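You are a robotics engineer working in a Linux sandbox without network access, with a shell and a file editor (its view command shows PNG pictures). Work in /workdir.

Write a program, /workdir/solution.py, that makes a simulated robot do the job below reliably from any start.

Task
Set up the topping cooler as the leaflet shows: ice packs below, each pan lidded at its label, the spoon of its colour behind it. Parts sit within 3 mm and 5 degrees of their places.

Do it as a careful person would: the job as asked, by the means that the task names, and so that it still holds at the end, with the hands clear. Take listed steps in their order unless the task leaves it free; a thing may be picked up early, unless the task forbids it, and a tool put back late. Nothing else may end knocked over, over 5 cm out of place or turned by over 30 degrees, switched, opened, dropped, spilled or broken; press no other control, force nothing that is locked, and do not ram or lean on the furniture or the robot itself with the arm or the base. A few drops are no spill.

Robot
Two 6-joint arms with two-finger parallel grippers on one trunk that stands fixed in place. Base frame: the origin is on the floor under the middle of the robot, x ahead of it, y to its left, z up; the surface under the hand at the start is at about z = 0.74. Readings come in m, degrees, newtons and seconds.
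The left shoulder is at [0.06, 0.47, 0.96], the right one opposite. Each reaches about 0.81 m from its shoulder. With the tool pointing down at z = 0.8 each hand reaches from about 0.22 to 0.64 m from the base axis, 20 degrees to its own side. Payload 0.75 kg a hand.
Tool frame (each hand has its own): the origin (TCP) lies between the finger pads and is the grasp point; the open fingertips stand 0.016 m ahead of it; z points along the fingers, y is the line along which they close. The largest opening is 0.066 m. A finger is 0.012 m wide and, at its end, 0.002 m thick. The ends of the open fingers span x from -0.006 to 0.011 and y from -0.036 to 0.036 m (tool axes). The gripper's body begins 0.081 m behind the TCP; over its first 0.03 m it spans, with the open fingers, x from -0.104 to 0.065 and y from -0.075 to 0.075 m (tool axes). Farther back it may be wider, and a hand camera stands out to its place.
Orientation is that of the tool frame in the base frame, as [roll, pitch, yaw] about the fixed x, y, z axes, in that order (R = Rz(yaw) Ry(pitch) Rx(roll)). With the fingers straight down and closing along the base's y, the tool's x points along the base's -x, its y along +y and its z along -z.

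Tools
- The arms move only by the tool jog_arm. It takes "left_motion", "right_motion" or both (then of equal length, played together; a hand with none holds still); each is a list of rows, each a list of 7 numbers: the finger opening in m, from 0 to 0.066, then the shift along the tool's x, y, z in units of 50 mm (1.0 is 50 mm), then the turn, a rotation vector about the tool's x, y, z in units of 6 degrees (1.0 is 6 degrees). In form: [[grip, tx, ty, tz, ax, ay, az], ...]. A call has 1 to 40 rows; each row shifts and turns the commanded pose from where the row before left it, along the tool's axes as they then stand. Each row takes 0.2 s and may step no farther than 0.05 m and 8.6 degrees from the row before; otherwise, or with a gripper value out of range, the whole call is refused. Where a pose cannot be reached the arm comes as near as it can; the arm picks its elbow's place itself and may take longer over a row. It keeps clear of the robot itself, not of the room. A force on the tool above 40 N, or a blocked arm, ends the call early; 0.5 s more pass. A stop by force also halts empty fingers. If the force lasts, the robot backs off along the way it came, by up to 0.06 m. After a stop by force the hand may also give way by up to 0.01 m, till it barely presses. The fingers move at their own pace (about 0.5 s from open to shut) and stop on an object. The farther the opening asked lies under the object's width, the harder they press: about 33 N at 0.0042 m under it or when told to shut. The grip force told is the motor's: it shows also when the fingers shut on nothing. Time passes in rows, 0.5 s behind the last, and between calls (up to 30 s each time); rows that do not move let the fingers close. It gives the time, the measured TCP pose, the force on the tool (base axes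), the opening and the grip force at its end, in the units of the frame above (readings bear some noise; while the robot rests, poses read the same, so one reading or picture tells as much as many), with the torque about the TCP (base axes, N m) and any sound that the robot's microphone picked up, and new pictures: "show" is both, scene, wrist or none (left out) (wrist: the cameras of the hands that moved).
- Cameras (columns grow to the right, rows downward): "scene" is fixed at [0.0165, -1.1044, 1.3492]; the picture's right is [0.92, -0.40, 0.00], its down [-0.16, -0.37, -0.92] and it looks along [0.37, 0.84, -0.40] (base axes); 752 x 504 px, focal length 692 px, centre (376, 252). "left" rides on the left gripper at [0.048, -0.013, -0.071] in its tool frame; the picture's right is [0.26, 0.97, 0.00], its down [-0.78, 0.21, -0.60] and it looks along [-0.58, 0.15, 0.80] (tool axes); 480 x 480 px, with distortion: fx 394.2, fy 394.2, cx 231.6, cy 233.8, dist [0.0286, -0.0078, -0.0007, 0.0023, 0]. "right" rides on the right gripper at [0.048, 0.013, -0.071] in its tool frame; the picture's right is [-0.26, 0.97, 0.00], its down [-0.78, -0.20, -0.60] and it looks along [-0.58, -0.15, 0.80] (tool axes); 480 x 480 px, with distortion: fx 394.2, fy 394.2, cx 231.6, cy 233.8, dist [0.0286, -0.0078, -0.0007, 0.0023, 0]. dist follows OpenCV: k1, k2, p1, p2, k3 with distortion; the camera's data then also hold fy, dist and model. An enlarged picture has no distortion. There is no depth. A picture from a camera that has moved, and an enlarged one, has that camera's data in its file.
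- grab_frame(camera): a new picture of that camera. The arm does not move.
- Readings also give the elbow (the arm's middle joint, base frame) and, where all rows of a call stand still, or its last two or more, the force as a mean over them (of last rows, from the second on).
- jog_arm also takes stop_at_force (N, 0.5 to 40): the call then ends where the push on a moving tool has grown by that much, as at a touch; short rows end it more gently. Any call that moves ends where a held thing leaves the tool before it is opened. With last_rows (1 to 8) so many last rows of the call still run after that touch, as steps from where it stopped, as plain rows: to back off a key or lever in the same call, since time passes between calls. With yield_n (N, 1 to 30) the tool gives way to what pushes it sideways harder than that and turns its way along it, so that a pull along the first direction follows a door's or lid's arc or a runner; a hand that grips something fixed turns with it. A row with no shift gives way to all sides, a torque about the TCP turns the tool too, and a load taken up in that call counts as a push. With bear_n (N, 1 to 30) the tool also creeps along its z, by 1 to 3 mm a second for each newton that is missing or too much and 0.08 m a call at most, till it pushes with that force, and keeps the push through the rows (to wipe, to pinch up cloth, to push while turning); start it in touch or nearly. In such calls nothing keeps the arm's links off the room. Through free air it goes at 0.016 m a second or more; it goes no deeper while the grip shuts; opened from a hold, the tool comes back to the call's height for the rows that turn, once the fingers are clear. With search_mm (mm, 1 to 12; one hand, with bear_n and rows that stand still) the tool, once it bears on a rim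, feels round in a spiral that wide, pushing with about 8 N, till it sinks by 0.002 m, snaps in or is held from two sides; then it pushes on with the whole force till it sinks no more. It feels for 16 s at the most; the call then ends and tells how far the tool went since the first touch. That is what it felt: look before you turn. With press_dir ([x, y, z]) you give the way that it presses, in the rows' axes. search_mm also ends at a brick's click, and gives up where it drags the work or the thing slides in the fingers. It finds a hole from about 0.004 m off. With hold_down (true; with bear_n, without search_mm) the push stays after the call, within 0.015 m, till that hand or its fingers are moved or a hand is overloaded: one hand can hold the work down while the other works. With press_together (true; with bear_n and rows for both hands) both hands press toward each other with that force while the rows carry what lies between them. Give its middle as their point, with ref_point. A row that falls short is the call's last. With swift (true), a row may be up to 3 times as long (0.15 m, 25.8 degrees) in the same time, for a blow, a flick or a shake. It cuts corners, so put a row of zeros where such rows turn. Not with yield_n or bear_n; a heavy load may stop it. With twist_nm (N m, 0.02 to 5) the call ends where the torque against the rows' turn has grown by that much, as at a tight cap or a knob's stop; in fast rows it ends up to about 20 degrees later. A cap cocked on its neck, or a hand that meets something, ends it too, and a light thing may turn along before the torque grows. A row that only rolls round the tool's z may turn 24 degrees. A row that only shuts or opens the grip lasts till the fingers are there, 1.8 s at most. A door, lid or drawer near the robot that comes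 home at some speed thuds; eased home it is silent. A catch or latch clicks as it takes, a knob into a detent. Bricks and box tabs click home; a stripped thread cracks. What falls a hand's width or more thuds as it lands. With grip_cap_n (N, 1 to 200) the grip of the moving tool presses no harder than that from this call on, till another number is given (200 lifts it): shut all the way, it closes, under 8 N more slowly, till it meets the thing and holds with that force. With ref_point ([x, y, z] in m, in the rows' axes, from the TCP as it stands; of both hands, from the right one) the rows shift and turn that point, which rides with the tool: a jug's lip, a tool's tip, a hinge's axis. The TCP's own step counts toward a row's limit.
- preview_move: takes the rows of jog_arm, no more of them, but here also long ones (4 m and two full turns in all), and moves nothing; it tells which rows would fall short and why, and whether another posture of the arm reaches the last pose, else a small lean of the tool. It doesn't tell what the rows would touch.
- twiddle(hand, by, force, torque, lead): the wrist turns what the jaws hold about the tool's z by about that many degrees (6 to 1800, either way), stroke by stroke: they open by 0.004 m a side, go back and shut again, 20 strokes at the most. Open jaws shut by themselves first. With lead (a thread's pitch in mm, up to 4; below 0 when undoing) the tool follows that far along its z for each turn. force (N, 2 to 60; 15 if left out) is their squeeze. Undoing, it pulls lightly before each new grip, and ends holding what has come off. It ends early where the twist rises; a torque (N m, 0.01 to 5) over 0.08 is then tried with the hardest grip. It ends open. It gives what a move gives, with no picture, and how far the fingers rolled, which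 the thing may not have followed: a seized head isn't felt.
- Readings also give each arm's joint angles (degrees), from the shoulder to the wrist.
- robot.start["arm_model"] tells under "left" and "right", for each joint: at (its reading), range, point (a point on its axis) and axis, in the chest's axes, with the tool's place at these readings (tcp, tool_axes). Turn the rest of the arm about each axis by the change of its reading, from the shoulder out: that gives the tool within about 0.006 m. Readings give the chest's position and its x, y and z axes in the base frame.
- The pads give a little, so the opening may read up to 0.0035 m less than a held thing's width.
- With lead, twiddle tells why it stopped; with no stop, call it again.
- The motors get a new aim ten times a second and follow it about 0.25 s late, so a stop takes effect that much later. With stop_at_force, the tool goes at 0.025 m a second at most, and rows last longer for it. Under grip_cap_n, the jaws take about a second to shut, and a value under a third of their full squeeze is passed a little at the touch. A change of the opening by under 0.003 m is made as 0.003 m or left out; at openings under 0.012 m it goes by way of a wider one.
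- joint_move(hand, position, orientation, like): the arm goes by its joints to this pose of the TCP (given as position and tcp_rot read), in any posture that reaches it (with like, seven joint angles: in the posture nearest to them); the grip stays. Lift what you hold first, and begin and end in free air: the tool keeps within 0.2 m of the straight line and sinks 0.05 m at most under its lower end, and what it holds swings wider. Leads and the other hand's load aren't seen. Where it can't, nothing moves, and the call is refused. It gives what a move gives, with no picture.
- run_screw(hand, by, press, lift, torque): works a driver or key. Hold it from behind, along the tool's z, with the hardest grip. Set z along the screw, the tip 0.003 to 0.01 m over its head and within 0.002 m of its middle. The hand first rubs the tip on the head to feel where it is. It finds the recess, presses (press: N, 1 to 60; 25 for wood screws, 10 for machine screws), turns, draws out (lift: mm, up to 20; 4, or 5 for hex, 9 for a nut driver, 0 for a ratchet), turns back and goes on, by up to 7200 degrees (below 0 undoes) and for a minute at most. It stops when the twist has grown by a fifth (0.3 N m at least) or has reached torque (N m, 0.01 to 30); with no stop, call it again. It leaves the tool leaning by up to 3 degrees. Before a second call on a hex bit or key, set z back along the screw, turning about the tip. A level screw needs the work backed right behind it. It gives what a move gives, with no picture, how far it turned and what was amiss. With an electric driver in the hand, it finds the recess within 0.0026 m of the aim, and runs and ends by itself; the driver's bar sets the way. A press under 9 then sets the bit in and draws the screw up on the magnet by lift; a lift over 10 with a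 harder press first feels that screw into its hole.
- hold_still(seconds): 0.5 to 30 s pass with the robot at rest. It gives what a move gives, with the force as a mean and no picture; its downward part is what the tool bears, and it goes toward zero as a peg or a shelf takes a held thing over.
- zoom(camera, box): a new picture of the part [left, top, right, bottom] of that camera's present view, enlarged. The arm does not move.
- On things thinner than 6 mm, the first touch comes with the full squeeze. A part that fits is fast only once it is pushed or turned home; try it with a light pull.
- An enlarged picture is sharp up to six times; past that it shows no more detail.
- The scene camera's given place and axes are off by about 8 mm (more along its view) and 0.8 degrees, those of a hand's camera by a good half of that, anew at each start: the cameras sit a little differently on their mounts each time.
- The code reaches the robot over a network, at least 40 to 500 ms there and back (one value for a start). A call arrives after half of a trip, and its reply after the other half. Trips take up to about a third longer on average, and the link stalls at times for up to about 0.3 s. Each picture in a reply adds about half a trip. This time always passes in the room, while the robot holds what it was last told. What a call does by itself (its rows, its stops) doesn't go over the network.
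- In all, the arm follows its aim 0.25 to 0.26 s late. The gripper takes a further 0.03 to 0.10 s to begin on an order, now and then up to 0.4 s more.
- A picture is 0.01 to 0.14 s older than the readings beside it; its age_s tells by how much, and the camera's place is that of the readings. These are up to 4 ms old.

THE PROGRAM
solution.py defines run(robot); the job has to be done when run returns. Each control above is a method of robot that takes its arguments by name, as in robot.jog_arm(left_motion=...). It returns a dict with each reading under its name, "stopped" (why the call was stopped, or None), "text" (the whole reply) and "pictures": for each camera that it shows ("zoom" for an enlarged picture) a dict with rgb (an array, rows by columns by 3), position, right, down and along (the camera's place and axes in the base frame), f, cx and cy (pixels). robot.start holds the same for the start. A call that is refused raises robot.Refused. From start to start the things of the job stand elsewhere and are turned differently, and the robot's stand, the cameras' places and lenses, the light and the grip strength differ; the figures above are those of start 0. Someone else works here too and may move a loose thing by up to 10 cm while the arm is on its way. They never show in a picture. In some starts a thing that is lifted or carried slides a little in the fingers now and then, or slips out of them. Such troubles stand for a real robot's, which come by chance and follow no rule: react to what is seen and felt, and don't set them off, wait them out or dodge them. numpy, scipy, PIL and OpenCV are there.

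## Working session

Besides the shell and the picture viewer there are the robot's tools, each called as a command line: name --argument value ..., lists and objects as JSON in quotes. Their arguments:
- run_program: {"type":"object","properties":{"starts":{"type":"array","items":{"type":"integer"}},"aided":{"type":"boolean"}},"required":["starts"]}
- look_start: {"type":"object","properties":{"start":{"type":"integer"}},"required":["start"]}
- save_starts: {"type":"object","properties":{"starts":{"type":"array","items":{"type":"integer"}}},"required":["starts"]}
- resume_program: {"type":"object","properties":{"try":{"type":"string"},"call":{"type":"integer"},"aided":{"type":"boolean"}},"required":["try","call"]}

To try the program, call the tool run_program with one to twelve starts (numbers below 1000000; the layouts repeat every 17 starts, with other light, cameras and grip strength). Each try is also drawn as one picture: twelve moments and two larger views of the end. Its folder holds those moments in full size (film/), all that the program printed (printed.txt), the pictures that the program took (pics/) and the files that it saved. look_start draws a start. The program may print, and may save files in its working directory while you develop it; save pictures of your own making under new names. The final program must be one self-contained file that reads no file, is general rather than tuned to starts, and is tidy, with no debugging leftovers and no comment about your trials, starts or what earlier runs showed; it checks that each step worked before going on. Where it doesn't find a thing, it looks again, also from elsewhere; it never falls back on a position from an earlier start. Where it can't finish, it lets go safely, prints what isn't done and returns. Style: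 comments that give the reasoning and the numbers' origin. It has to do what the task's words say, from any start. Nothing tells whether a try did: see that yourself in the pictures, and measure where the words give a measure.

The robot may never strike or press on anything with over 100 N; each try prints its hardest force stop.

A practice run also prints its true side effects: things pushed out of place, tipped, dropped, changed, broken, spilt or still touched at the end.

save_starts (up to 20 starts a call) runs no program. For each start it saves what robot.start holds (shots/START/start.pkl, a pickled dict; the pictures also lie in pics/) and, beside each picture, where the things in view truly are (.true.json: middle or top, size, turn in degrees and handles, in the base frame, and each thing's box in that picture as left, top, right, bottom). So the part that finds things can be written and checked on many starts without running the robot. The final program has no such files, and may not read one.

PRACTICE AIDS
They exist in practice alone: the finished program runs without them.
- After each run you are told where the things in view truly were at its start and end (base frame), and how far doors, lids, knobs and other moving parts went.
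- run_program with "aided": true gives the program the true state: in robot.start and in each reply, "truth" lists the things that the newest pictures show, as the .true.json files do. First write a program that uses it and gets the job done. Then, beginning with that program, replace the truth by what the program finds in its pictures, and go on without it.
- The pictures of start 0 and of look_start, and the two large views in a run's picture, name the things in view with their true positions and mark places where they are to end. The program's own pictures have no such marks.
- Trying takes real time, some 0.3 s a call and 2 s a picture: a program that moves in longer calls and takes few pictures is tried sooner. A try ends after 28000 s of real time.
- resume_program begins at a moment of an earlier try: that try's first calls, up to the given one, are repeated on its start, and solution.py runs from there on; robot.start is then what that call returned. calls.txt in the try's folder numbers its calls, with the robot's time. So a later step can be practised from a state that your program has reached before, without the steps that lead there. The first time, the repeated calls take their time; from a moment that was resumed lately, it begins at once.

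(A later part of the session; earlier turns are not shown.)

View /workdir/dev/m0.png

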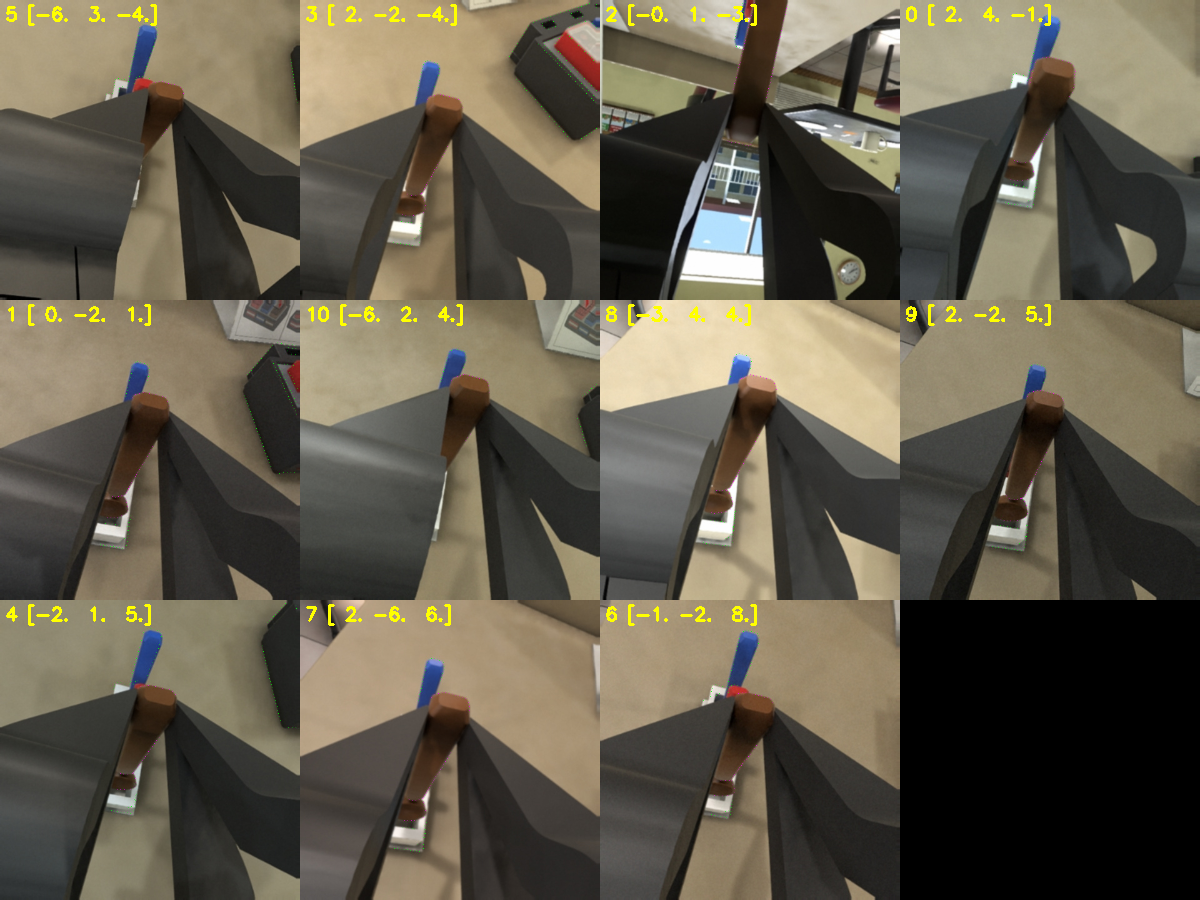

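```bash
cd /workdir && cat build.sh && wc -l src/*.py && cat src/p1_geometry.py src/p2_shapes.py
```

```text
#!/bin/bash
cd /workdir; if [ -n "$1" ]; then cat src/p[1-9]*.py dev/hooks.py dev/$1.py > solution.py; else cat src/p[1-9]*.py > solution.py; fi
   147 src/p1_geometry.py
   225 src/p2_shapes.py
    79 src/p3_belief.py
   169 src/p4_vision.py
   218 src/p5_arm.py
   393 src/p6_world.py
   316 src/p7_search.py
   222 src/p8_plan.py
   266 src/p9a_hands.py
   364 src/p9b_job.py
  2399 total
"""Sets up the topping cooler in the leaflet's order: ice packs, frame, pans, lids, spoons.

The joint readings are off by degrees, while the parts have about a millimetre of play.  So the
program first calibrates both arms on the cooler, and from then on measures every part by fitting
its edges to the pictures: before it is taken, in the fingers, and after it is let go.  Neither arm
reaches all places; a part that has to change hands or grip is set down on a free spot in between.

Lengths are in m and angles in rad, except in the drawings of the parts and the hand (mm).  The
parts' sizes were measured with the cameras; the robot's are those of its description.
"""
import copy
import itertools
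from collections import namedtuple

import cv2
import numpy as np
from scipy.linalg import block_diag
from scipy.ndimage import gaussian_filter, map_coordinates
from scipy.spatial import ConvexHull, cKDTree
from scipy.spatial.transform import Rotation

MM, DEG = 1e-3, np.pi / 180
TABLE = 0.74        # height of the counter
OPEN = 0.066        # widest opening of the fingers
UP = np.array([0.0, 0.0, 1.0])


class Trouble(Exception):
    """A step could not be done; the text says which."""


class Blocked(Trouble):
    """A hand does not get down to where it should."""


class Lost(Trouble):
    """A thing is not where it was thought to be."""

    def __init__(self, thing, how='is not where it was'):
        super().__init__(f'the {thing.name} {how}')
        self.thing = thing


# ---------------------------------------------------------------------------- poses

HALF_TURN = np.diag([-1.0, -1, 1, 1])       # about the upright axis


def pose(position=(0, 0, 0), rotation=np.eye(3)):
    T = np.eye(4)
    T[:3, :3], T[:3, 3] = rotation, position
    return T


def inv(T):
    return pose(-T[:3, :3].T @ T[:3, 3], T[:3, :3].T)


def apply(T, points):
    return np.asarray(points) @ T[:3, :3].T + T[:3, 3]


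def unit(v):
    v = np.asarray(v, float)
    return v / np.maximum(np.linalg.norm(v, axis=-1, keepdims=True), 1e-12)


def rot(vector):
    return cv2.Rodrigues(np.asarray(vector, float))[0]


def rotvec(R):
    return Rotation.from_matrix(R).as_rotvec()


def rot_y(a):
    c, s = np.cos(a), np.sin(a)
    return np.array([[c, 0, s], [0, 1, 0], [-s, 0, c]])


def rot_z(a):
    c, s = np.cos(a), np.sin(a)
    return np.array([[c, -s, 0], [s, c, 0], [0, 0, 1]])


def twist(d):
    """The pose for a shift d[:3] and a turn d[3:]."""
    return pose(d[:3], rot(d[3:]))


def between(A, B):
    """Shift and turn from pose A to pose B, in the axes of A."""
    D = inv(A) @ B
    return np.r_[D[:3, 3], rotvec(D[:3, :3])]


def shifted(T, shift):
    return pose(T[:3, 3] + shift, T[:3, :3])


def on_table(x, y, yaw):
    return pose((x, y, TABLE), rot_z(yaw))


def yaw_of(T):
    return np.arctan2(-T[0, 1], T[1, 1])


def lean(heading, tilt):
    """Tool axes with the fingers down, then leaning by tilt toward heading; they close level."""
    return rot_z(heading) @ rot_y(-tilt) @ np.diag([-1.0, 1, -1])


def sigmas(mm, degrees):
    """Six standard deviations from mm and degrees (each one number or three)."""
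    return np.r_[np.ones(3) * mm * MM, np.ones(3) * degrees * DEG]


def box_distance(points, boxes):
    """Signed distance of each point from the nearest of the boxes [[low, high], ...]."""
    d = np.abs(points[:, None] - boxes.mean(1)) - (boxes[:, 1] - boxes[:, 0]) / 2
    return (np.linalg.norm(np.maximum(d, 0), axis=2) + np.minimum(d.max(2), 0)).min(1)


def behind_boxes(points, eye, boxes, grow):
    """Which points are hidden from the eye by the boxes, each grown by that much."""
    boxes = boxes[((boxes[:, 1] - boxes[:, 0]) > -2 * grow).all(1)]
    ray = (eye - points)[:, None]
    ray[np.abs(ray) < 1e-9] = 1e-9
    a, b = (boxes[:, 0] - grow - points[:, None]) / ray, (boxes[:, 1] + grow - points[:, None]) / ray
    enter, leave = np.minimum(a, b).max(2), np.maximum(a, b).min(2)
    return ((enter < leave) & (leave > 0) & (enter < 1)).any(1)


def corners(low, high):
    return np.array(list(itertools.product(*zip(low, high))), float).reshape(2, 2, 2, 3)


def skin(block, spacing):
    """Points on the faces of a block that is given by its 2 x 2 x 2 corners."""
    counts = [int(np.linalg.norm(np.diff(block, axis=k), axis=-1).max() / spacing) + 2 for k in range(3)]
    t = np.stack(np.meshgrid(*[np.linspace(0, 1, n) for n in counts]), -1).reshape(-1, 3)
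    t = t[((t == 0) | (t == 1)).any(1)]
    w = np.stack([1 - t, t], -1)
    return np.einsum('ni,nj,nk,ijkx->nx', w[:, 0], w[:, 1], w[:, 2], block)


# ---------------------------------------------------------------------------- drawings of the parts

# How the colour just inside an edge differs from that just outside, as a direction in RGB.
ANY, LIGHT, DARK, PALE, CYAN = (0, 0, 0), (1, 1, 1), (-1, -1, -1), (0.2, 0.5, 1), (-1, 0.2, 0.6)
PITCH = 79          # mm from one label, pan or spoon slot to the next
WELL = -14          # mm from the cooler's middle to the middle of its well
SLOTS = 76          # mm from the cooler's middle back to the spoon slots
FLOOR, SLOT_FLOOR, LEDGE, RIM = 12, 16, 58, 72      # heights in the cooler, mm


class Shape:
    """A part's straight edges (for the cameras) and solid boxes (for hiding and for clearance).

    The origin is the middle of the part's underside.  Each edge has the normals of its two faces,
    and shows as 'outline', 'crease', 'both', or as a 'mark' painted on the first face.
    """

    def __init__(self, roundness=0.4):
        self.roundness = roundness * MM     # how far the edges lie inside the boxes
        self.edges, self.boxes = [], []

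    def edge(self, a, b, face, side, show='outline', radius=0, tint=ANY):
        self.edges.append((np.multiply(a, MM), np.multiply(b, MM), unit(face), unit(side),
                           show, radius * MM, unit(tint)))

    def ring(self, x, y, hx, hy, z, up=1, out=1, cut=1, sides='xXyY', slope=0, bevel=0, **kind):
        """Level edges of a rectangle, of a top or underside (up), of a block or a hole (out)."""
        for name in sides:
            s = 1 if name.isupper() else -1
            if name in 'xX':
                a, b, n = (x + s * hx, y - hy + cut, z), (x + s * hx, y + hy - cut, z), (s, 0, 0)
            else:
                a, b, n = (x - hx + cut, y + s * hy, z), (x + hx - cut, y + s * hy, z), (0, s, 0)
            n = np.multiply(n, out)
            self.edge(a, b, up * UP + bevel * n, n + slope * up * UP, **kind)

    def posts(self, x, y, hx, hy, low, high, radius=0, ends=(-1, 1), **kind):
        """Upright edges of a block."""
        for a, b in itertools.product(ends, (-1, 1)):
            foot = (x + a * (hx - radius), y + b * (hy - radius))
            self.edge((*foot, low), (*foot, high), (a, 0, 0), (0, b, 0), radius=radius, **kind)

    def hull(self, points):
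        """The edges of a faceted convex body."""
        hull = ConvexHull(points)
        normals = hull.equations[:, :3]
        for i, k in itertools.product(range(len(normals)), range(3)):
            j = hull.neighbors[i, k]
            if i < j and normals[i] @ normals[j] < np.cos(3 * DEG):
                self.edge(*hull.points[np.delete(hull.simplices[i], k)], normals[i], normals[j])

    def box(self, x, y, hx, hy, low, high):
        self.boxes.append(np.array([[x - hx, y - hy, low], [x + hx, y + hy, high]]) * MM)

    def done(self):
        self.a, self.b, self.face, self.side, self.show, self.radius, self.tint = map(np.array, zip(*self.edges))
        self.boxes = np.array(self.boxes).reshape(-1, 2, 3)
        if len(self.boxes):
            self.bounds = np.array([self.boxes[:, 0].min(0), self.boxes[:, 1].max(0)])
            self.middle = self.bounds.mean(0)
            half = self.bounds[1] - self.middle
            self.size = 2 * np.linalg.norm(half)
            self.reach = np.sqrt(half @ half - half ** 2)       # of its corners from each of its axes
            self.corners = corners(*self.bounds).reshape(8, 3)
            self.skin = np.concatenate([skin(corners(*b), 14 * MM) for b in self.boxes])
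        return self


def draw_cooler():
    """The labels face -x."""
    s = Shape()
    s.ring(WELL, 0, 76, 131, RIM, cut=8, sides='xyY', tint=DARK)
    s.ring(WELL, 0, 76, 131, RIM, cut=8, sides='xyY', show='crease', tint=LIGHT)
    s.ring(WELL, 0, 68, 123, RIM, out=-1, cut=6, tint=LIGHT)
    s.ring(WELL, 0, 66, 121, RIM - 2, out=-1, cut=6, show='crease', tint=LIGHT, bevel=1)
    s.ring(WELL, 0, 60, 115, LEDGE, out=-1, cut=8, show='both', tint=LIGHT)
    s.ring(WELL, 0, 72.7, 127.7, 0, up=-1, cut=8, sides='xyY', slope=-0.3, tint=DARK)
    s.posts(WELL, 0, 76, 131, 12, 70, radius=6, tint=DARK)
    s.ring(SLOTS, 0, 14, 110, RIM, sides='XyY', cut=2, tint=DARK)
    s.posts(SLOTS, 0, 14, 110, 2, 70, ends=(1,), tint=DARK)
    for y in (-PITCH, 0, PITCH):
        s.ring(SLOTS, y, 6.6, 14.6, RIM, out=-1, show='both', tint=LIGHT)
        # A label is 70 x 35 with a white field of 66.5 x 14.4.
        for (w, h, tint), k in itertools.product(((35, 17.5, ANY), (33.2, 7.2, LIGHT)), (-1, 1)):
            x, z = -90.7, 44.8
            s.edge((x, y - w + 1, z + k * h), (x, y + w - 1, z + k * h), (-1, 0, 0), (0, 0, k), 'mark', tint=tint)
            s.edge((x, y + k * w, z - h + 1), (x, y + k * w, z + h - 1), (-1, 0, 0), (0, k, 0), 'mark', tint=tint)
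    ribs = [(WELL + a * 31.5, b * 58, 3, 40) for a in (-1, 1) for b in (-1, 1)] + [(WELL, 0, 30, 4)]
    for x, y, hx, hy in ribs:
        s.ring(x, y, hx - 1.5, hy - 1.5, FLOOR + 6, slope=1, cut=0.5, tint=LIGHT)
        s.ring(x, y, hx, hy, FLOOR + 4, bevel=1, cut=0.5, show='both', tint=LIGHT)
        s.box(x, y, hx, hy, FLOOR, FLOOR + 6)
    for k in (-1, 1):
        s.box(WELL + k * 71.5, 0, 4.5, 131, 10, RIM)
        s.box(WELL, k * 126.5, 76, 4.5, 10, RIM)
        s.box(WELL + k * 66.5, 0, 6.5, 128, 0, LEDGE)
        s.box(WELL, k * 121.5, 73, 6.5, 0, LEDGE)
    s.box(SLOTS, 0, 14, 110, 0, RIM)
    s.box(WELL, 0, 73, 128, 0, FLOOR)
    return s.done()


def draw_ice():
    s = Shape(roundness=2)
    s.ring(0, 0, 48.5, 23, 16, cut=2, radius=4, tint=CYAN)
    s.ring(0, 0, 48.5, 23, 4, up=-1, cut=2, radius=4, tint=CYAN)
    s.posts(0, 0, 52.5, 27, 4, 16, radius=5, tint=CYAN)
    s.box(0, 0, 52.5, 27, 0, 20)
    return s.done()


def draw_frame():
    s = Shape()
    s.ring(0, 0, 120, 65, 12, show='both')
    s.ring(0, 0, 120, 65, 0, up=-1)
    s.posts(0, 0, 120, 65, 1, 11)
    for x in (-PITCH, 0, PITCH):
        s.ring(x, 0, 25.4, 51.4, 12, out=-1, show='both')
        s.ring(x, 0, 25.4, 51.4, 0, up=-1, out=-1)
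    for k in (-1, 1):
        s.box(0, k * 58.2, 120, 6.8, 0, 12)
        s.box(k * 112.2, 0, 7.8, 65, 0, 12)
        s.box(k * PITCH / 2, 0, 14.1, 65, 0, 12)
    return s.done()


def draw_pan():
    """A coloured collar, which rests on the frame, over a white tub."""
    s = Shape(roundness=1.6)
    s.ring(0, 0, 55, 29, 60, cut=5, show='both')
    s.ring(0, 0, 52.6, 27, 60, out=-1, cut=4, tint=LIGHT)
    s.ring(0, 0, 55, 29, 34, up=-1, cut=5)
    s.posts(0, 0, 55, 29, 36, 58, radius=5)
    s.posts(0, 0, 50, 24, 12, 32, radius=3)
    s.ring(0, 0, 48, 22, 0, up=-1, slope=-0.3, cut=5, tint=LIGHT)
    s.box(0, 0, 55, 29, 34, 60)
    s.box(0, 0, 50, 24, 0, 36)
    return s.done()


def draw_lid():
    """A milky plate with a skirt below, which goes into the pan, and a white knob."""
    s = Shape(roundness=1.5)
    s.ring(0, 0, 55, 29, 10, cut=5, tint=PALE)
    s.ring(0, 0, 55, 29, 6, up=-1, cut=5, tint=PALE)
    s.ring(0, 0, 16, 7, 26, cut=3, show='both', tint=LIGHT)
    s.posts(0, 0, 16, 7, 11, 24, radius=3.5)
    s.ring(0, 0, 16, 7, 10, up=-1, cut=3)
    s.box(0, 0, 55, 29, 6, 10)
    s.box(0, 0, 50, 24, 0, 6)
    s.box(0, 0, 16, 7, 10, 26)
    return s.done()


def draw_spoon():
    """Standing on the tip of its oval bowl, which is open toward -x; the handle has cut corners."""
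    s = Shape(roundness=1.5)
    sections = ((2.8, 4.5, 130), (4.9, 6.8, 126), (4.8, 5.75, 49.3), (2.1, 2.6, 37.7))
    s.hull([(a * u * x, b * v * y, z) for x, y, z in sections for a in (-1, 1) for b in (-1, 1)
            for u, v in ((1, 0.8), (0.8, 1))])
    s.hull([(x, 13.1 * size * np.sin(a), 20 - 20.2 * size * np.cos(a))
            for x, size in ((-5.1, 1), (0.9, 0.85), (4.9, 0.39)) for a in np.arange(16) * np.pi / 8])
    s.box(0, 0, 4.9, 6.4, 44, 130)
    s.box(-3.7, 0, 1.4, 13, 0, 40)
    return s.done()


def draw_stand():
    s = Shape()
    s.ring(0, 0, 60.2, 20.2, 50, tint=PALE)
    s.posts(0, 0, 60.2, 20.2, 7, 49, tint=PALE)
    s.ring(0, 0, 65, 28, 0, up=-1)
    s.ring(0, 0, 65, 28, 5)
    for x in (-45, 0, 45):
        s.ring(x, 0, 6.6, 14.4, 50, out=-1, show='both', tint=LIGHT)
    s.box(0, 0, 60, 20, 0, 50)
    s.box(0, 0, 65, 28, 0, 5)
    return s.done()


def draw_leaflet():
    """A board that faces -x and leans back; for clearance it is a flight of steps."""
    s = Shape(roundness=40)
    foot, top = np.array([-95.0, 0, 3]), np.array([49.0, 0, 273])
    slant, half = top - foot, np.array([0, 210, 0])
    face = np.cross(slant, half)
    s.edge(foot - half, foot + half, face, -slant, 'mark', tint=PALE)
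    s.edge(top - half, top + half, face, slant, 'mark')
    for k in (-1, 1):
        s.edge(foot + k * half, top + k * half, face, k * half, 'mark', tint=PALE)
    for t in np.arange(12) / 12:
        x = foot[0] + t * slant[0]
        s.box((x + 97) / 2, 0, (97 - x) / 2, 210, 0, (t + 1 / 12) * top[2])
    return s.done()


def finger_point(side, opening, depth, across, outer):
    """A point (mm, tool axes) on a long edge of a finger, depth mm behind its tip.

    The tips stand 16 mm ahead of the TCP.  The tapers are those of the fingers' outlines in the
    hand cameras.
    """
    width = 4.9 + depth * (0.228 if outer else 0.337)
    thickness = 2.55 + 0.365 * min(depth, 52) if outer else 0.089 * depth
    return np.array([2.25 + across * width, side * (opening / MM / 2 + 0.17 + thickness), 16 - depth])


def draw_fingers(opening):
    """The three edges of each finger that make its outline in its own hand's camera."""
    s = Shape()
    for side in (-1, 1):
        def at(*where):
            return finger_point(side, opening, *where)
        facing = (1, 0, -1)
        s.edge(at(2, -1, False), at(45, -1, False), facing, (0, -side, 0), 'mark', tint=DARK)
        s.edge(at(2, 1, True), at(28, 1, True), facing, (1, side, 1), 'mark', tint=DARK)
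        s.edge(at(0, -0.8, False), at(0, 0.8, False), facing, (0, -side, 1), 'mark', tint=DARK)
    return s.done()


# In the order in which they rest on each other.
SHAPES = {'leaflet': draw_leaflet(), 'stand': draw_stand(), 'cooler': draw_cooler(), 'ice pack': draw_ice(),
          'frame': draw_frame(), 'pan': draw_pan(), 'lid': draw_lid(), 'spoon': draw_spoon()}
```

```bash
cd /workdir && cat src/p3_belief.py src/p4_vision.py
```

```text
# ---------------------------------------------------------------------------- estimation

class Unknown:
    """Six estimated numbers: a pose (corrected in its own axes) or six joint angles."""

    def __init__(self, value, index):
        self.value, self.index = value, index

    def plus(self, d):
        return self.value + d if self.value.ndim == 1 else self.value @ twist(d)


class Belief:
    """A Kalman filter over the arms' errors, the cameras' mounts and the things' poses."""

    # What is left of a picture's pose when all else is right: the readings' own unsteadiness.
    JITTER = np.diag(sigmas(0.12, 0.04) ** 2)

    def __init__(self):
        self.cov, self.unknowns = np.zeros((0, 0)), []

    def new(self, value, sigma):
        unknown = Unknown(value, np.arange(6) + len(self.cov))
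        self.cov = block_diag(self.cov, np.diag(np.square(sigma)))
        self.unknowns.append(unknown)
        return unknown

    def forget(self, unknown, sigma, about=np.eye(4), keep=0.0):
        """Let an unknown change by sigma, keeping that share of what is known of it.

        For a pose, sigma holds in the axes and about the origin of the frame 'about'.
        """
        R, p = about[:3, :3], about[:3, 3]
        A = np.block([[R, np.cross(p, R.T).T], [np.zeros((3, 3)), R]])
        self.cov[unknown.index] *= keep
        self.cov[:, unknown.index] *= keep
        self.cov[np.ix_(unknown.index, unknown.index)] += A @ np.diag(np.square(sigma)) @ A.T

    def snapshot(self):
        return self.cov.copy(), [(unknown, unknown.value) for unknown in self.unknowns]

    def restore(self, snapshot):
        self.cov, self.unknowns = snapshot[0].copy(), [unknown for unknown, _ in snapshot[1]]
        for unknown, value in snapshot[1]:
            unknown.value = value

    def linearise(self, model, unknowns):
        """The pose that model() gives, and how it changes with everything estimated."""
        M, J = model(), np.zeros((6, len(self.cov)))
        back = inv(M)
        for unknown in unknowns:
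            saved = unknown.value
            for column, d in zip(unknown.index, np.eye(6) * 1e-5):
                unknown.value = unknown.plus(d)
                D = back @ model()
                J[:, column] = np.array([*D[:3, 3], D[2, 1], D[0, 2], D[1, 0]]) / 1e-5
                unknown.value = saved
        return M, J

    def expect(self, model, unknowns):
        M, J = self.linearise(model, unknowns)
        return M, J @ self.cov @ J.T + self.JITTER

    def fuse(self, model, unknowns, found, information):
        """Take in a fit.  It has weighed the expectation already, so the state is moved onto it."""
        saved = [u.value for u in self.unknowns]
        step = np.zeros(len(self.cov))
        for _ in range(3):
            M, J = self.linearise(model, unknowns)
            PJ = self.cov @ J.T
            C = J @ PJ + self.JITTER
            step = PJ @ np.linalg.solve(C, between(M, found) + J @ step)
            for unknown, value in zip(self.unknowns, saved):
                unknown.value = value
                unknown.value = unknown.plus(step[unknown.index])
        self.cov -= PJ @ np.linalg.solve(np.eye(6) + information @ C, information) @ PJ.T
        self.cov = (self.cov + self.cov.T) / 2


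# ---------------------------------------------------------------------------- pictures

Samples = namedtuple('Samples', 'edge point pixel normal tint')
Fit = namedtuple('Fit', 'pose information support count')


def camera_pose(picture):
    u, _, v = np.linalg.svd(np.c_[picture['right'], picture['down'], picture['along']])
    return pose(picture['position'], u @ v)


class View:
    """An undistorted picture, with the camera's name and both arms' readings at its time."""

    def __init__(self, picture, camera, readings):
        self.camera, self.readings = camera, readings
        self.depth = self.classes = None        # worked out when first needed
        rgb, self.f = picture['rgb'], picture['f']
        self.centre = np.array([picture['cx'], picture['cy']]) - 0.5    # given from the pixel's corner
        self.size = np.array(rgb.shape[1::-1])
        if 'dist' in picture:
            ideal = np.array([[self.f, 0, self.centre[0]], [0, self.f, self.centre[1]], [0, 0, 1]])
            lens = ideal.copy()
            lens[1, 1] = picture.get('fy', self.f)
            maps = cv2.initUndistortRectifyMap(lens, np.array(picture['dist'], float), None, ideal,
                                               rgb.shape[1::-1], cv2.CV_32FC1)
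            rgb = cv2.remap(rgb, *maps, cv2.INTER_CUBIC, borderMode=cv2.BORDER_REPLICATE)
        self.image = cv2.GaussianBlur(rgb.astype(np.float32), (0, 0), 0.7)
        # Most of any picture is plain surface, so the median slope is that of the grain.
        slope = np.linalg.norm(self.image[::3, 2:] - self.image[::3, :-2], axis=2) / 2
        self.grain = max(float(np.median(slope)), 0.6)

    def project(self, points):
        """Pixels of points that are given in the camera's axes."""
        return points[..., :2] / np.maximum(points[..., 2:], 1e-3) * self.f + self.centre

    def colours(self, pixels, image=None):
        pixels = pixels.astype(np.float32)
        return cv2.remap(self.image if image is None else image, pixels[..., 0], pixels[..., 1],
                         cv2.INTER_LINEAR, borderMode=cv2.BORDER_REPLICATE)

    def inside(self, points, border=4):
        pixel = self.project(points)
        return (points[..., 2] > 0.02) & (pixel > border).all(-1) & (pixel < self.size - 1 - border).all(-1)


def edge_samples(shape, view, M, visible, spacing=7):
    """Points every few pixels along the edges that should show when the shape is at M in the camera."""
    eye = inv(M)[:3, 3]
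    sight = unit(eye - (shape.a + shape.b) / 2)
    face, side = (sight * shape.face).sum(1), (sight * shape.side).sum(1)
    outline, crease = (face > 0) != (side > 0), (face > 0.1) & (side > 0.1)
    shows = np.select([shape.show == 'mark', shape.show == 'outline', shape.show == 'crease'],
                      [face > 0.15, outline, crease], outline | crease)
    length = np.linalg.norm(view.project(apply(M, shape.a)) - view.project(apply(M, shape.b)), axis=1)
    counts = np.where(shows, np.clip(length / spacing, 1, 80), 0).astype(int)
    edge = np.repeat(np.arange(len(counts)), counts)
    t = np.concatenate([(np.arange(n) + 0.5) / max(n, 1) for n in counts])
    run = (shape.b - shape.a)[edge]
    point = shape.a[edge] + run * t[:, None]
    # Outward, as the camera sees it: a rounded edge shows one radius that way from its axis.
    outward = unit(np.cross(run, eye - point))
    flat = ((shape.show == 'mark') | ~outline)[:, None]
    outward *= np.sign((outward * np.where(flat, shape.side, shape.face + shape.side)[edge]).sum(1))[:, None]
    point = point + outward * shape.radius[edge, None]
    keep = view.inside(apply(M, point)) & ~behind_boxes(point, eye, shape.boxes, -shape.roundness)
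    keep[keep] = visible(apply(M, point[keep]))
    edge, point, run, outward = edge[keep], point[keep], run[keep], outward[keep]
    pixel = view.project(apply(M, point))
    normal = unit(view.project(apply(M, point + unit(run) * MM)) - pixel)[:, ::-1] * (-1, 1)
    normal *= np.sign(((view.project(apply(M, point + outward * MM)) - pixel) * normal).sum(1))[:, None]
    return Samples(edge, point, pixel, normal, shape.tint[edge])


def edge_jacobian(view, M, samples):
    """How far each sample moves across its edge, in pixels, as the shape shifts and turns."""
    p, n = apply(M, samples.point), samples.normal
    g = (np.c_[n, -(n * p[:, :2]).sum(1) / p[:, 2]] * view.f / p[:, 2:]) @ M[:3, :3]
    return np.c_[g, np.cross(samples.point, g)]


def edge_peaks(view, samples, reach):
    """For each sample and each pixel within reach across its edge: how sure an edge is there
    (0 to 1), and its exact offset."""
    steps = np.arange(-reach - 2, reach + 3)
    line = samples.pixel[:, None] + steps[:, None] * samples.normal[:, None]
    along = (samples.normal[:, ::-1] * (1, -1))[:, None]
    profile = sum(view.colours(line + k * along) for k in (-2, 0, 2)) / 3
    drop = (profile[:, :-2] - profile[:, 2:]) / 2
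    slope = np.where(samples.tint.any(1)[:, None], np.maximum((drop * samples.tint[:, None]).sum(2), 0),
                     np.linalg.norm(drop, axis=2))
    before, here, after = slope[:, :-2], slope[:, 1:-1], slope[:, 2:]
    excess = np.maximum(here - 1.3 * view.grain, 0) * ((here >= before) & (here > after))
    exact = steps[2:-2] + np.clip((before - after) / 2 / np.minimum(before - 2 * here + after, -1e-6), -1, 1)
    return excess / (excess + 3 + 2 * view.grain), exact


def search_edges(shape, view, M, cov, visible):
    """The pose within the expected scatter at which most of the shape's edges meet edges.

    Parts have parallel edges a few mm apart, which trap a plain descent.  So a crowd of guesses
    climbs on the edge evidence, first smeared widely, then ever less.
    """
    samples = edge_samples(shape, view, M, visible, spacing=11)
    if len(samples.edge) < 8:
        return M, 0
    J = edge_jacobian(view, M, samples)
    scatter = np.sqrt(np.einsum('ij,jk,ik->i', J, cov, J).mean())
    if scatter < 0.9:
        return M, 0
    reach = int(min(4 * scatter + 4, 130))
    evidence = edge_peaks(view, samples, reach)[0].astype(np.float32)
    weight = np.bincount(samples.edge)[samples.edge] ** -0.5       # short edges count too
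    weight /= weight.sum()
    rng, precision = np.random.default_rng(0), np.linalg.inv(cov)
    crowd = rng.standard_normal((1200, 6)) @ np.linalg.cholesky(cov).T * rng.uniform(0.3, 1.5, (1200, 1))
    for smear in np.geomspace(max(scatter / 3, 1.3), 1.2, 4):
        field = evidence.copy()
        for k in range(1, min(int(2.5 * smear) + 1, reach)):
            faded = evidence * np.exp(-0.5 * (k / smear) ** 2)
            field[:, k:] = np.maximum(field[:, k:], faded[:, :-k])
            field[:, :-k] = np.maximum(field[:, :-k], faded[:, k:])
        field[:, [0, -1]] = 0

        def score(guesses):
            column = np.clip(guesses @ J.T + reach + 0.5, 0, 2 * reach).astype(int)
            unlikely = np.einsum('ij,jk,ik->i', guesses, precision, guesses)
            return field[np.arange(len(J)), column] @ weight - 0.002 * unlikely

        stride = np.linalg.cholesky(np.linalg.inv(precision * 4 + (J.T * weight) @ J / smear ** 2))
        scores = score(crowd)
        for _ in range(6):
            trial = crowd + rng.standard_normal(crowd.shape) @ stride.T * rng.uniform(0.1, 0.9, (len(crowd), 1))
            trial_scores = score(trial)
            crowd = np.where((trial_scores > scores)[:, None], trial, crowd)
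            scores = np.maximum(scores, trial_scores)
        best = np.argsort(-scores)[:len(crowd) // 3]
        crowd = np.tile(crowd[best], (2, 1))
    return M @ twist(crowd[0]), np.abs(J @ crowd[0]).max()


def fit_edges(shape, view, expected, cov, visible):
    """Fit a shape's pose in the camera to the picture; None if too little of it shows."""
    M, moved = search_edges(shape, view, expected, cov, visible)
    if moved > 15:      # the search is linear in the pose, so a long way needs a second go
        M = search_edges(shape, view, M, cov / 6, visible)[0]
    precision = np.linalg.inv(cov)
    for reach in (4, 3, 2):
        samples = edge_samples(shape, view, M, visible)
        if len(samples.edge) < 12:
            return None
        evidence, exact = edge_peaks(view, samples, reach)
        pick = np.arange(len(evidence)), (evidence * np.exp(-(exact / reach) ** 2)).argmax(1)
        sure, offset = evidence[pick], exact[pick]
        # An edge is good to 0.3 pixel and its drawing to 0.15 mm, for all its samples alike: it
        # tells a place and a direction, however long it is.
        noise = np.hypot(0.3, 0.15 * MM * view.f / apply(M, samples.point)[:, 2])
        count = np.bincount(samples.edge)[samples.edge]
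        J, start, d = edge_jacobian(view, M, samples), between(expected, M), np.zeros(6)
        for _ in range(4):
            miss = offset - J @ d
            weight = sure * 2 / np.maximum(count, 4) / (noise ** 2 + miss ** 2)
            information = (J.T * weight) @ J
            d = np.linalg.solve(information + precision, J.T @ (weight * offset) - precision @ start)
        M = M @ twist(d)
    support = np.average(sure * (np.abs(miss) < 0.6 + noise), weights=count ** -0.5)
    return Fit(M, information, float(support), len(miss))
```

```bash
cd /workdir && cat src/p5_arm.py
```

```text
# ---------------------------------------------------------------------------- one arm

Reading = namedtuple('Reading', 'joints opening')


class Arm:
    """Kinematics, body and control of one arm.

    Joints: waist, shoulder, elbow, forearm roll, wrist pitch, wrist roll.  'Read' angles are what
    the motors tell; true angles add an offset that is fixed for a start and a small sway that
    changes as the arm moves.
    """

    UPPER, FORE, HAND = np.array([0.05955, 0, 0.3]), 0.3, 0.2       # link lengths of the arm model
    # The joints' ranges less a reserve for their lag.  The elbow is straight at 11 degrees; under
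    # 30 the height of the hand can no longer be controlled to a few mm.
    LOW = np.array([-170, -98, 30, -170, -100, -170]) * DEG
    HIGH = np.array([170, 68.5, 170, 170, 122, 170]) * DEG
    SPARE = np.array([3, 3, 14, 3, 3, 3]) * DEG     # by how much they may be passed on the way
    OFFSET = np.array([0.7, 0.8, 0.8, 3.5, 3.5, 4.0]) * DEG
    SWAY = np.array([0.06, 0.08, 0.1, 0.17, 0.17, 0.17]) * DEG
    FINE = np.array([0.03, 0.04, 0.06, 0.1, 0.1, 0.15]) * DEG       # worth 0.3 mm at the part

    def __init__(self, robot, belief, name):
        self.robot, self.belief, self.name = robot, belief, name
        self.side = 1 if name == 'left' else -1
        self.shoulder = np.array([0.06, 0.47 * self.side, 0.96])
        self.offset = belief.new(np.zeros(6), self.OFFSET)
        self.sway = belief.new(np.zeros(6), self.SWAY)
        self.joints, self.skins = None, {}
        self.sense, self.bias, self.fix = np.zeros((3, 6))
        self.note(robot.start)
        # The camera's given place on the hand, and its true one, which is off most along the view.
        self.given_mount = inv(self.read_pose(robot.start)) @ camera_pose(robot.start['pictures'][name])
        self.mount = belief.new(self.given_mount, sigmas(np.array([3, 3, 6]), 0.45))
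        self.command, self.synced = self.fk(self.joints), False
        self.order, self.load, self.grip = OPEN, None, None     # opening asked for, thing held, and how

    # ---- geometry

    def frames(self, q):
        """Poses of the upper arm, the forearm and the tool."""
        upper = pose(self.shoulder, rot_z(q[0]) @ rot_y(q[1]))
        fore = upper @ pose(self.UPPER, rot_y(q[2]))
        R = fore[:3, :3] @ rot_z(q[3]) @ rot_y(q[4]) @ rot_z(q[5])
        return upper, fore, pose(fore[:3, 3] + fore[:3, 2] * self.FORE + R[:, 2] * self.HAND, R)

    def fk(self, q):
        return self.frames(q)[2]

    def wrist(self, T):
        """The wrist's place, from the shoulder."""
        return T[:3, 3] - self.HAND * T[:3, 2] - self.shoulder

    def ik(self, T, bend):
        """Joint angles with the wrist bent down (1) or up (-1); None beyond the reach."""
        w, upper = self.wrist(T), np.linalg.norm(self.UPPER)
        d = np.linalg.norm(w)
        if not 0.05 < d < upper + self.FORE - 1e-4:
            return None
        waist, rise = np.arctan2(w[1], w[0]), np.arcsin(w[2] / d)
        at_shoulder = np.arccos((upper ** 2 + d * d - self.FORE ** 2) / (2 * upper * d))
        at_wrist = np.arccos((self.FORE ** 2 + d * d - upper ** 2) / (2 * self.FORE * d))
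        shoulder = np.arctan2(self.UPPER[2], self.UPPER[0]) - rise - at_shoulder
        forearm = np.pi / 2 - rise + at_wrist
        M = (rot_z(waist) @ rot_y(forearm)).T @ T[:3, :3]
        return np.array([waist, shoulder, forearm - shoulder, np.arctan2(bend * M[1, 2], bend * M[0, 2]),
                         bend * np.arccos(np.clip(M[2, 2], -1, 1)), np.arctan2(bend * M[2, 1], -bend * M[2, 0])])

    def allowed(self, q, excess=0.0):
        read = q - self.offset.value
        return bool((read > self.LOW - excess).all() and (read < self.HIGH + excess).all())

    def reach(self, T, bend):
        """Joint angles for working at T, or None.  A nearly straight wrist makes the rolls whirl."""
        q = self.ik(T, bend)
        return q if q is not None and self.allowed(q) and abs(q[4] - self.offset.value[4]) > 14 * DEG else None

    def finger_blocks(self, opening):
        blocks = [[[[finger_point(side, opening, depth, across, outer) for depth in span] for across in (-1, 1)]
                   for outer in (False, True)] for side in (-1, 1) for span in ((0, 14), (14, 46), (46, 70))]
        return list(np.array(blocks) * MM)

    def hand_blocks(self, opening):
        """Fingers, their carriages, the rail and its plate, the camera, the motor, the bracket
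        opposite the camera, and the wrist."""
        half, y = opening / MM / 2, -13 * self.side
        boxes = [((-24, half + 4, -76), (28, half + 23, -46)), ((-24, -half - 23, -76), (28, -half - 4, -46)),
                 ((-16, -76, -101), (24, 76, -76)), ((-30, -76, -102), (36, 76, -96)),
                 ((24, y - 13, -97), (67, y + 13, -69)), ((-30, -36, -150), (36, 36, -102)),
                 ((-108, -23, -145), (-30, 23, -99)), ((-30, -36, -225), (30, 36, -150))]
        return self.finger_blocks(opening) + [corners(*box) * MM for box in boxes]

    UPPER_BLOCK = corners((-40, -45, -30), (75, 45, 330)) * MM
    FORE_BLOCK = corners((-33, -38, -30), (33, 38, 310)) * MM
    FORE_SKIN = skin(FORE_BLOCK, 22 * MM)

    def blocks(self, q, opening):
        upper, fore, tool = self.frames(q)
        return ([apply(tool, b) for b in self.hand_blocks(opening)]
                + [apply(fore, self.FORE_BLOCK), apply(upper, self.UPPER_BLOCK)])

    def body(self, q, opening):
        """Points on hand and forearm, and the margin that each needs: none at the fingertips,
        whose place is known best, and up to 5 mm farther back."""
        key = round(opening / MM)
        if key not in self.skins:
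            spacing = [8] * 6 + [14] * 6 + [20] * 2
            points = np.concatenate([skin(b, s * MM) for b, s in zip(self.hand_blocks(key * MM), spacing)])
            margin = np.r_[np.clip((4 * MM - points[:, 2]) * 0.05, 0, 5 * MM), np.full(len(self.FORE_SKIN), 5 * MM)]
            self.skins[key] = points, margin
        points, margin = self.skins[key]
        _, fore, tool = self.frames(q)
        return np.r_[apply(tool, points), apply(fore, self.FORE_SKIN)], margin

    # ---- readings

    def read_pose(self, reply):
        R = Rotation.from_euler('xyz', reply[self.name + '_tcp_rot'], degrees=True).as_matrix()
        return pose(reply[self.name + '_position'], R)

    def note(self, reply):
        mirror = np.array([-self.side, 1, 1, -self.side, 1, -self.side])
        rough = np.array(reply[self.name + '_joint angles'])[[0, 1, 3, 4, 5, 6]] * mirror * DEG
        joints = self.refined(self.read_pose(reply), rough) + self.fix
        if self.joints is not None:
            self.unsettle(np.exp(-np.linalg.norm(joints - self.joints) / (40 * DEG)))
        self.joints, self.opening = joints, reply[self.name + '_gripper_width']

    def note_picture(self, picture):
        """A picture's pose differs from the readings by a fraction of a mm.  Things are measured
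        from the pictures, so the readings are brought in line with the latest."""
        joints = self.refined(camera_pose(picture) @ inv(self.given_mount), self.joints)
        self.fix = np.clip(self.fix + joints - self.joints, -0.3 * DEG, 0.3 * DEG)
        self.joints = joints

    def refined(self, T, rough):
        """The joint readings come in steps of 0.1 degree, a mm at the tool; the pose is finer."""
        fine = self.ik(T, np.sign(rough[4]))
        return fine if fine is not None and np.abs(fine - rough).max() < 2.5 * DEG else rough

    def unsettle(self, keep):
        self.sway.value = self.sway.value * keep
        self.belief.forget(self.sway, self.SWAY * np.sqrt(1 - keep ** 2), keep=keep)

    def true_joints(self, read=None):
        return (self.joints if read is None else read) + self.offset.value + self.sway.value

    def tool(self, read=None):
        return self.fk(self.true_joints(read))

    def pose(self, readings=None):
        return self.tool(readings and readings[self.name].joints)

    def unknowns(self):
        return [self.offset, self.sway]

    def bend(self):
        return 1 if self.true_joints()[4] >= 0 else -1

    # ---- control

    def lag(self, q):
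        """How far each joint's command must lead the joint.

        A joint sticks within a band that widens and sinks with the weight it carries, so the
        lead depends on the way it turns.  What this misses is learnt as bias.
        """
        _, fore, tool = self.frames(q)
        out = rot_z(q[0])[:, 0]
        elbow, wrist = (fore[:3, 3] - self.shoulder) @ out, self.wrist(tool) @ out
        hand = 0.063 * tool[:3, 2] @ out
        weight = np.array([0, 0.75 * elbow + 1.05 * wrist + hand, 1.05 * (wrist - elbow) + hand, 0, 0, 0])   # kg m
        band = np.array([0.27, 0, 0, 0.17, 0.12, 0.4]) + np.array([0, 1.17, 1.3, 0, 0, 0]) * np.abs(weight)
        return (self.sense * band - 1.88 * weight) * DEG + self.bias

    def rows_to(self, aim):
        """Rows from the present command to a new one, within a row's limits of 0.05 m and 8.6 degrees."""
        step = between(self.command, aim)
        n = int(max(np.linalg.norm(step[:3]) / 0.045, np.linalg.norm(step[3:]) / (8 * DEG))) + 1
        self.command = aim
        return [[self.order, *(rot(step[3:] * k / n).T @ step[:3] / n / 0.05), *(step[3:] / n / (6 * DEG))]
                for k in range(n)]

    def rows_along(self, path):
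        error, turning_point, rows = self.offset.value + self.sway.value, self.true_joints(), []
        for q in path:
            turned = np.abs(q - turning_point) > self.FINE
            self.sense = np.where(turned, np.sign(q - turning_point), self.sense)
            turning_point = np.where(turned, q, turning_point)
            rows += self.rows_to(self.fk(q - error + self.lag(q)))
        return rows

    def learn(self, goal, gain):
        """Correct the lead by a share of what is missing at the goal."""
        missing = np.clip(goal - self.true_joints(), -1.5 * DEG, 1.5 * DEG)
        self.bias = np.clip(self.bias + gain * missing, -3 * DEG, 3 * DEG)

    def marks(self):
        """The points, in tool axes, whose places count: the load's corners, else the fingertips."""
        if self.load:
            return apply(self.load.estimate.value, self.load.shape.corners)
        return np.array([[0, -self.opening / 2, 16 * MM], [0, self.opening / 2, 16 * MM]])

    def miss(self, T, q):
        """For each mark, the way from posture q to the tool pose T.  Height counts half, as the
        parts' play is sideways."""
        return (apply(T, self.marks()) - apply(self.fk(q), self.marks())) * (1, 1, 0.5)

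    def corrected(self, T):
        """The posture that brings the marks to T with little turning.  Each turn brings new scatter,
        so one that moves the marks by under 20 mm a radian is not worth making."""
        q = self.true_joints()
        miss = self.miss(T, q)
        J = np.array([(miss - self.miss(T, q + d)).ravel() / 1e-5 for d in np.eye(6) * 1e-5])
        return q + np.linalg.solve(J @ J.T + len(miss) * 0.02 ** 2 * np.eye(6), J @ miss.ravel())
```

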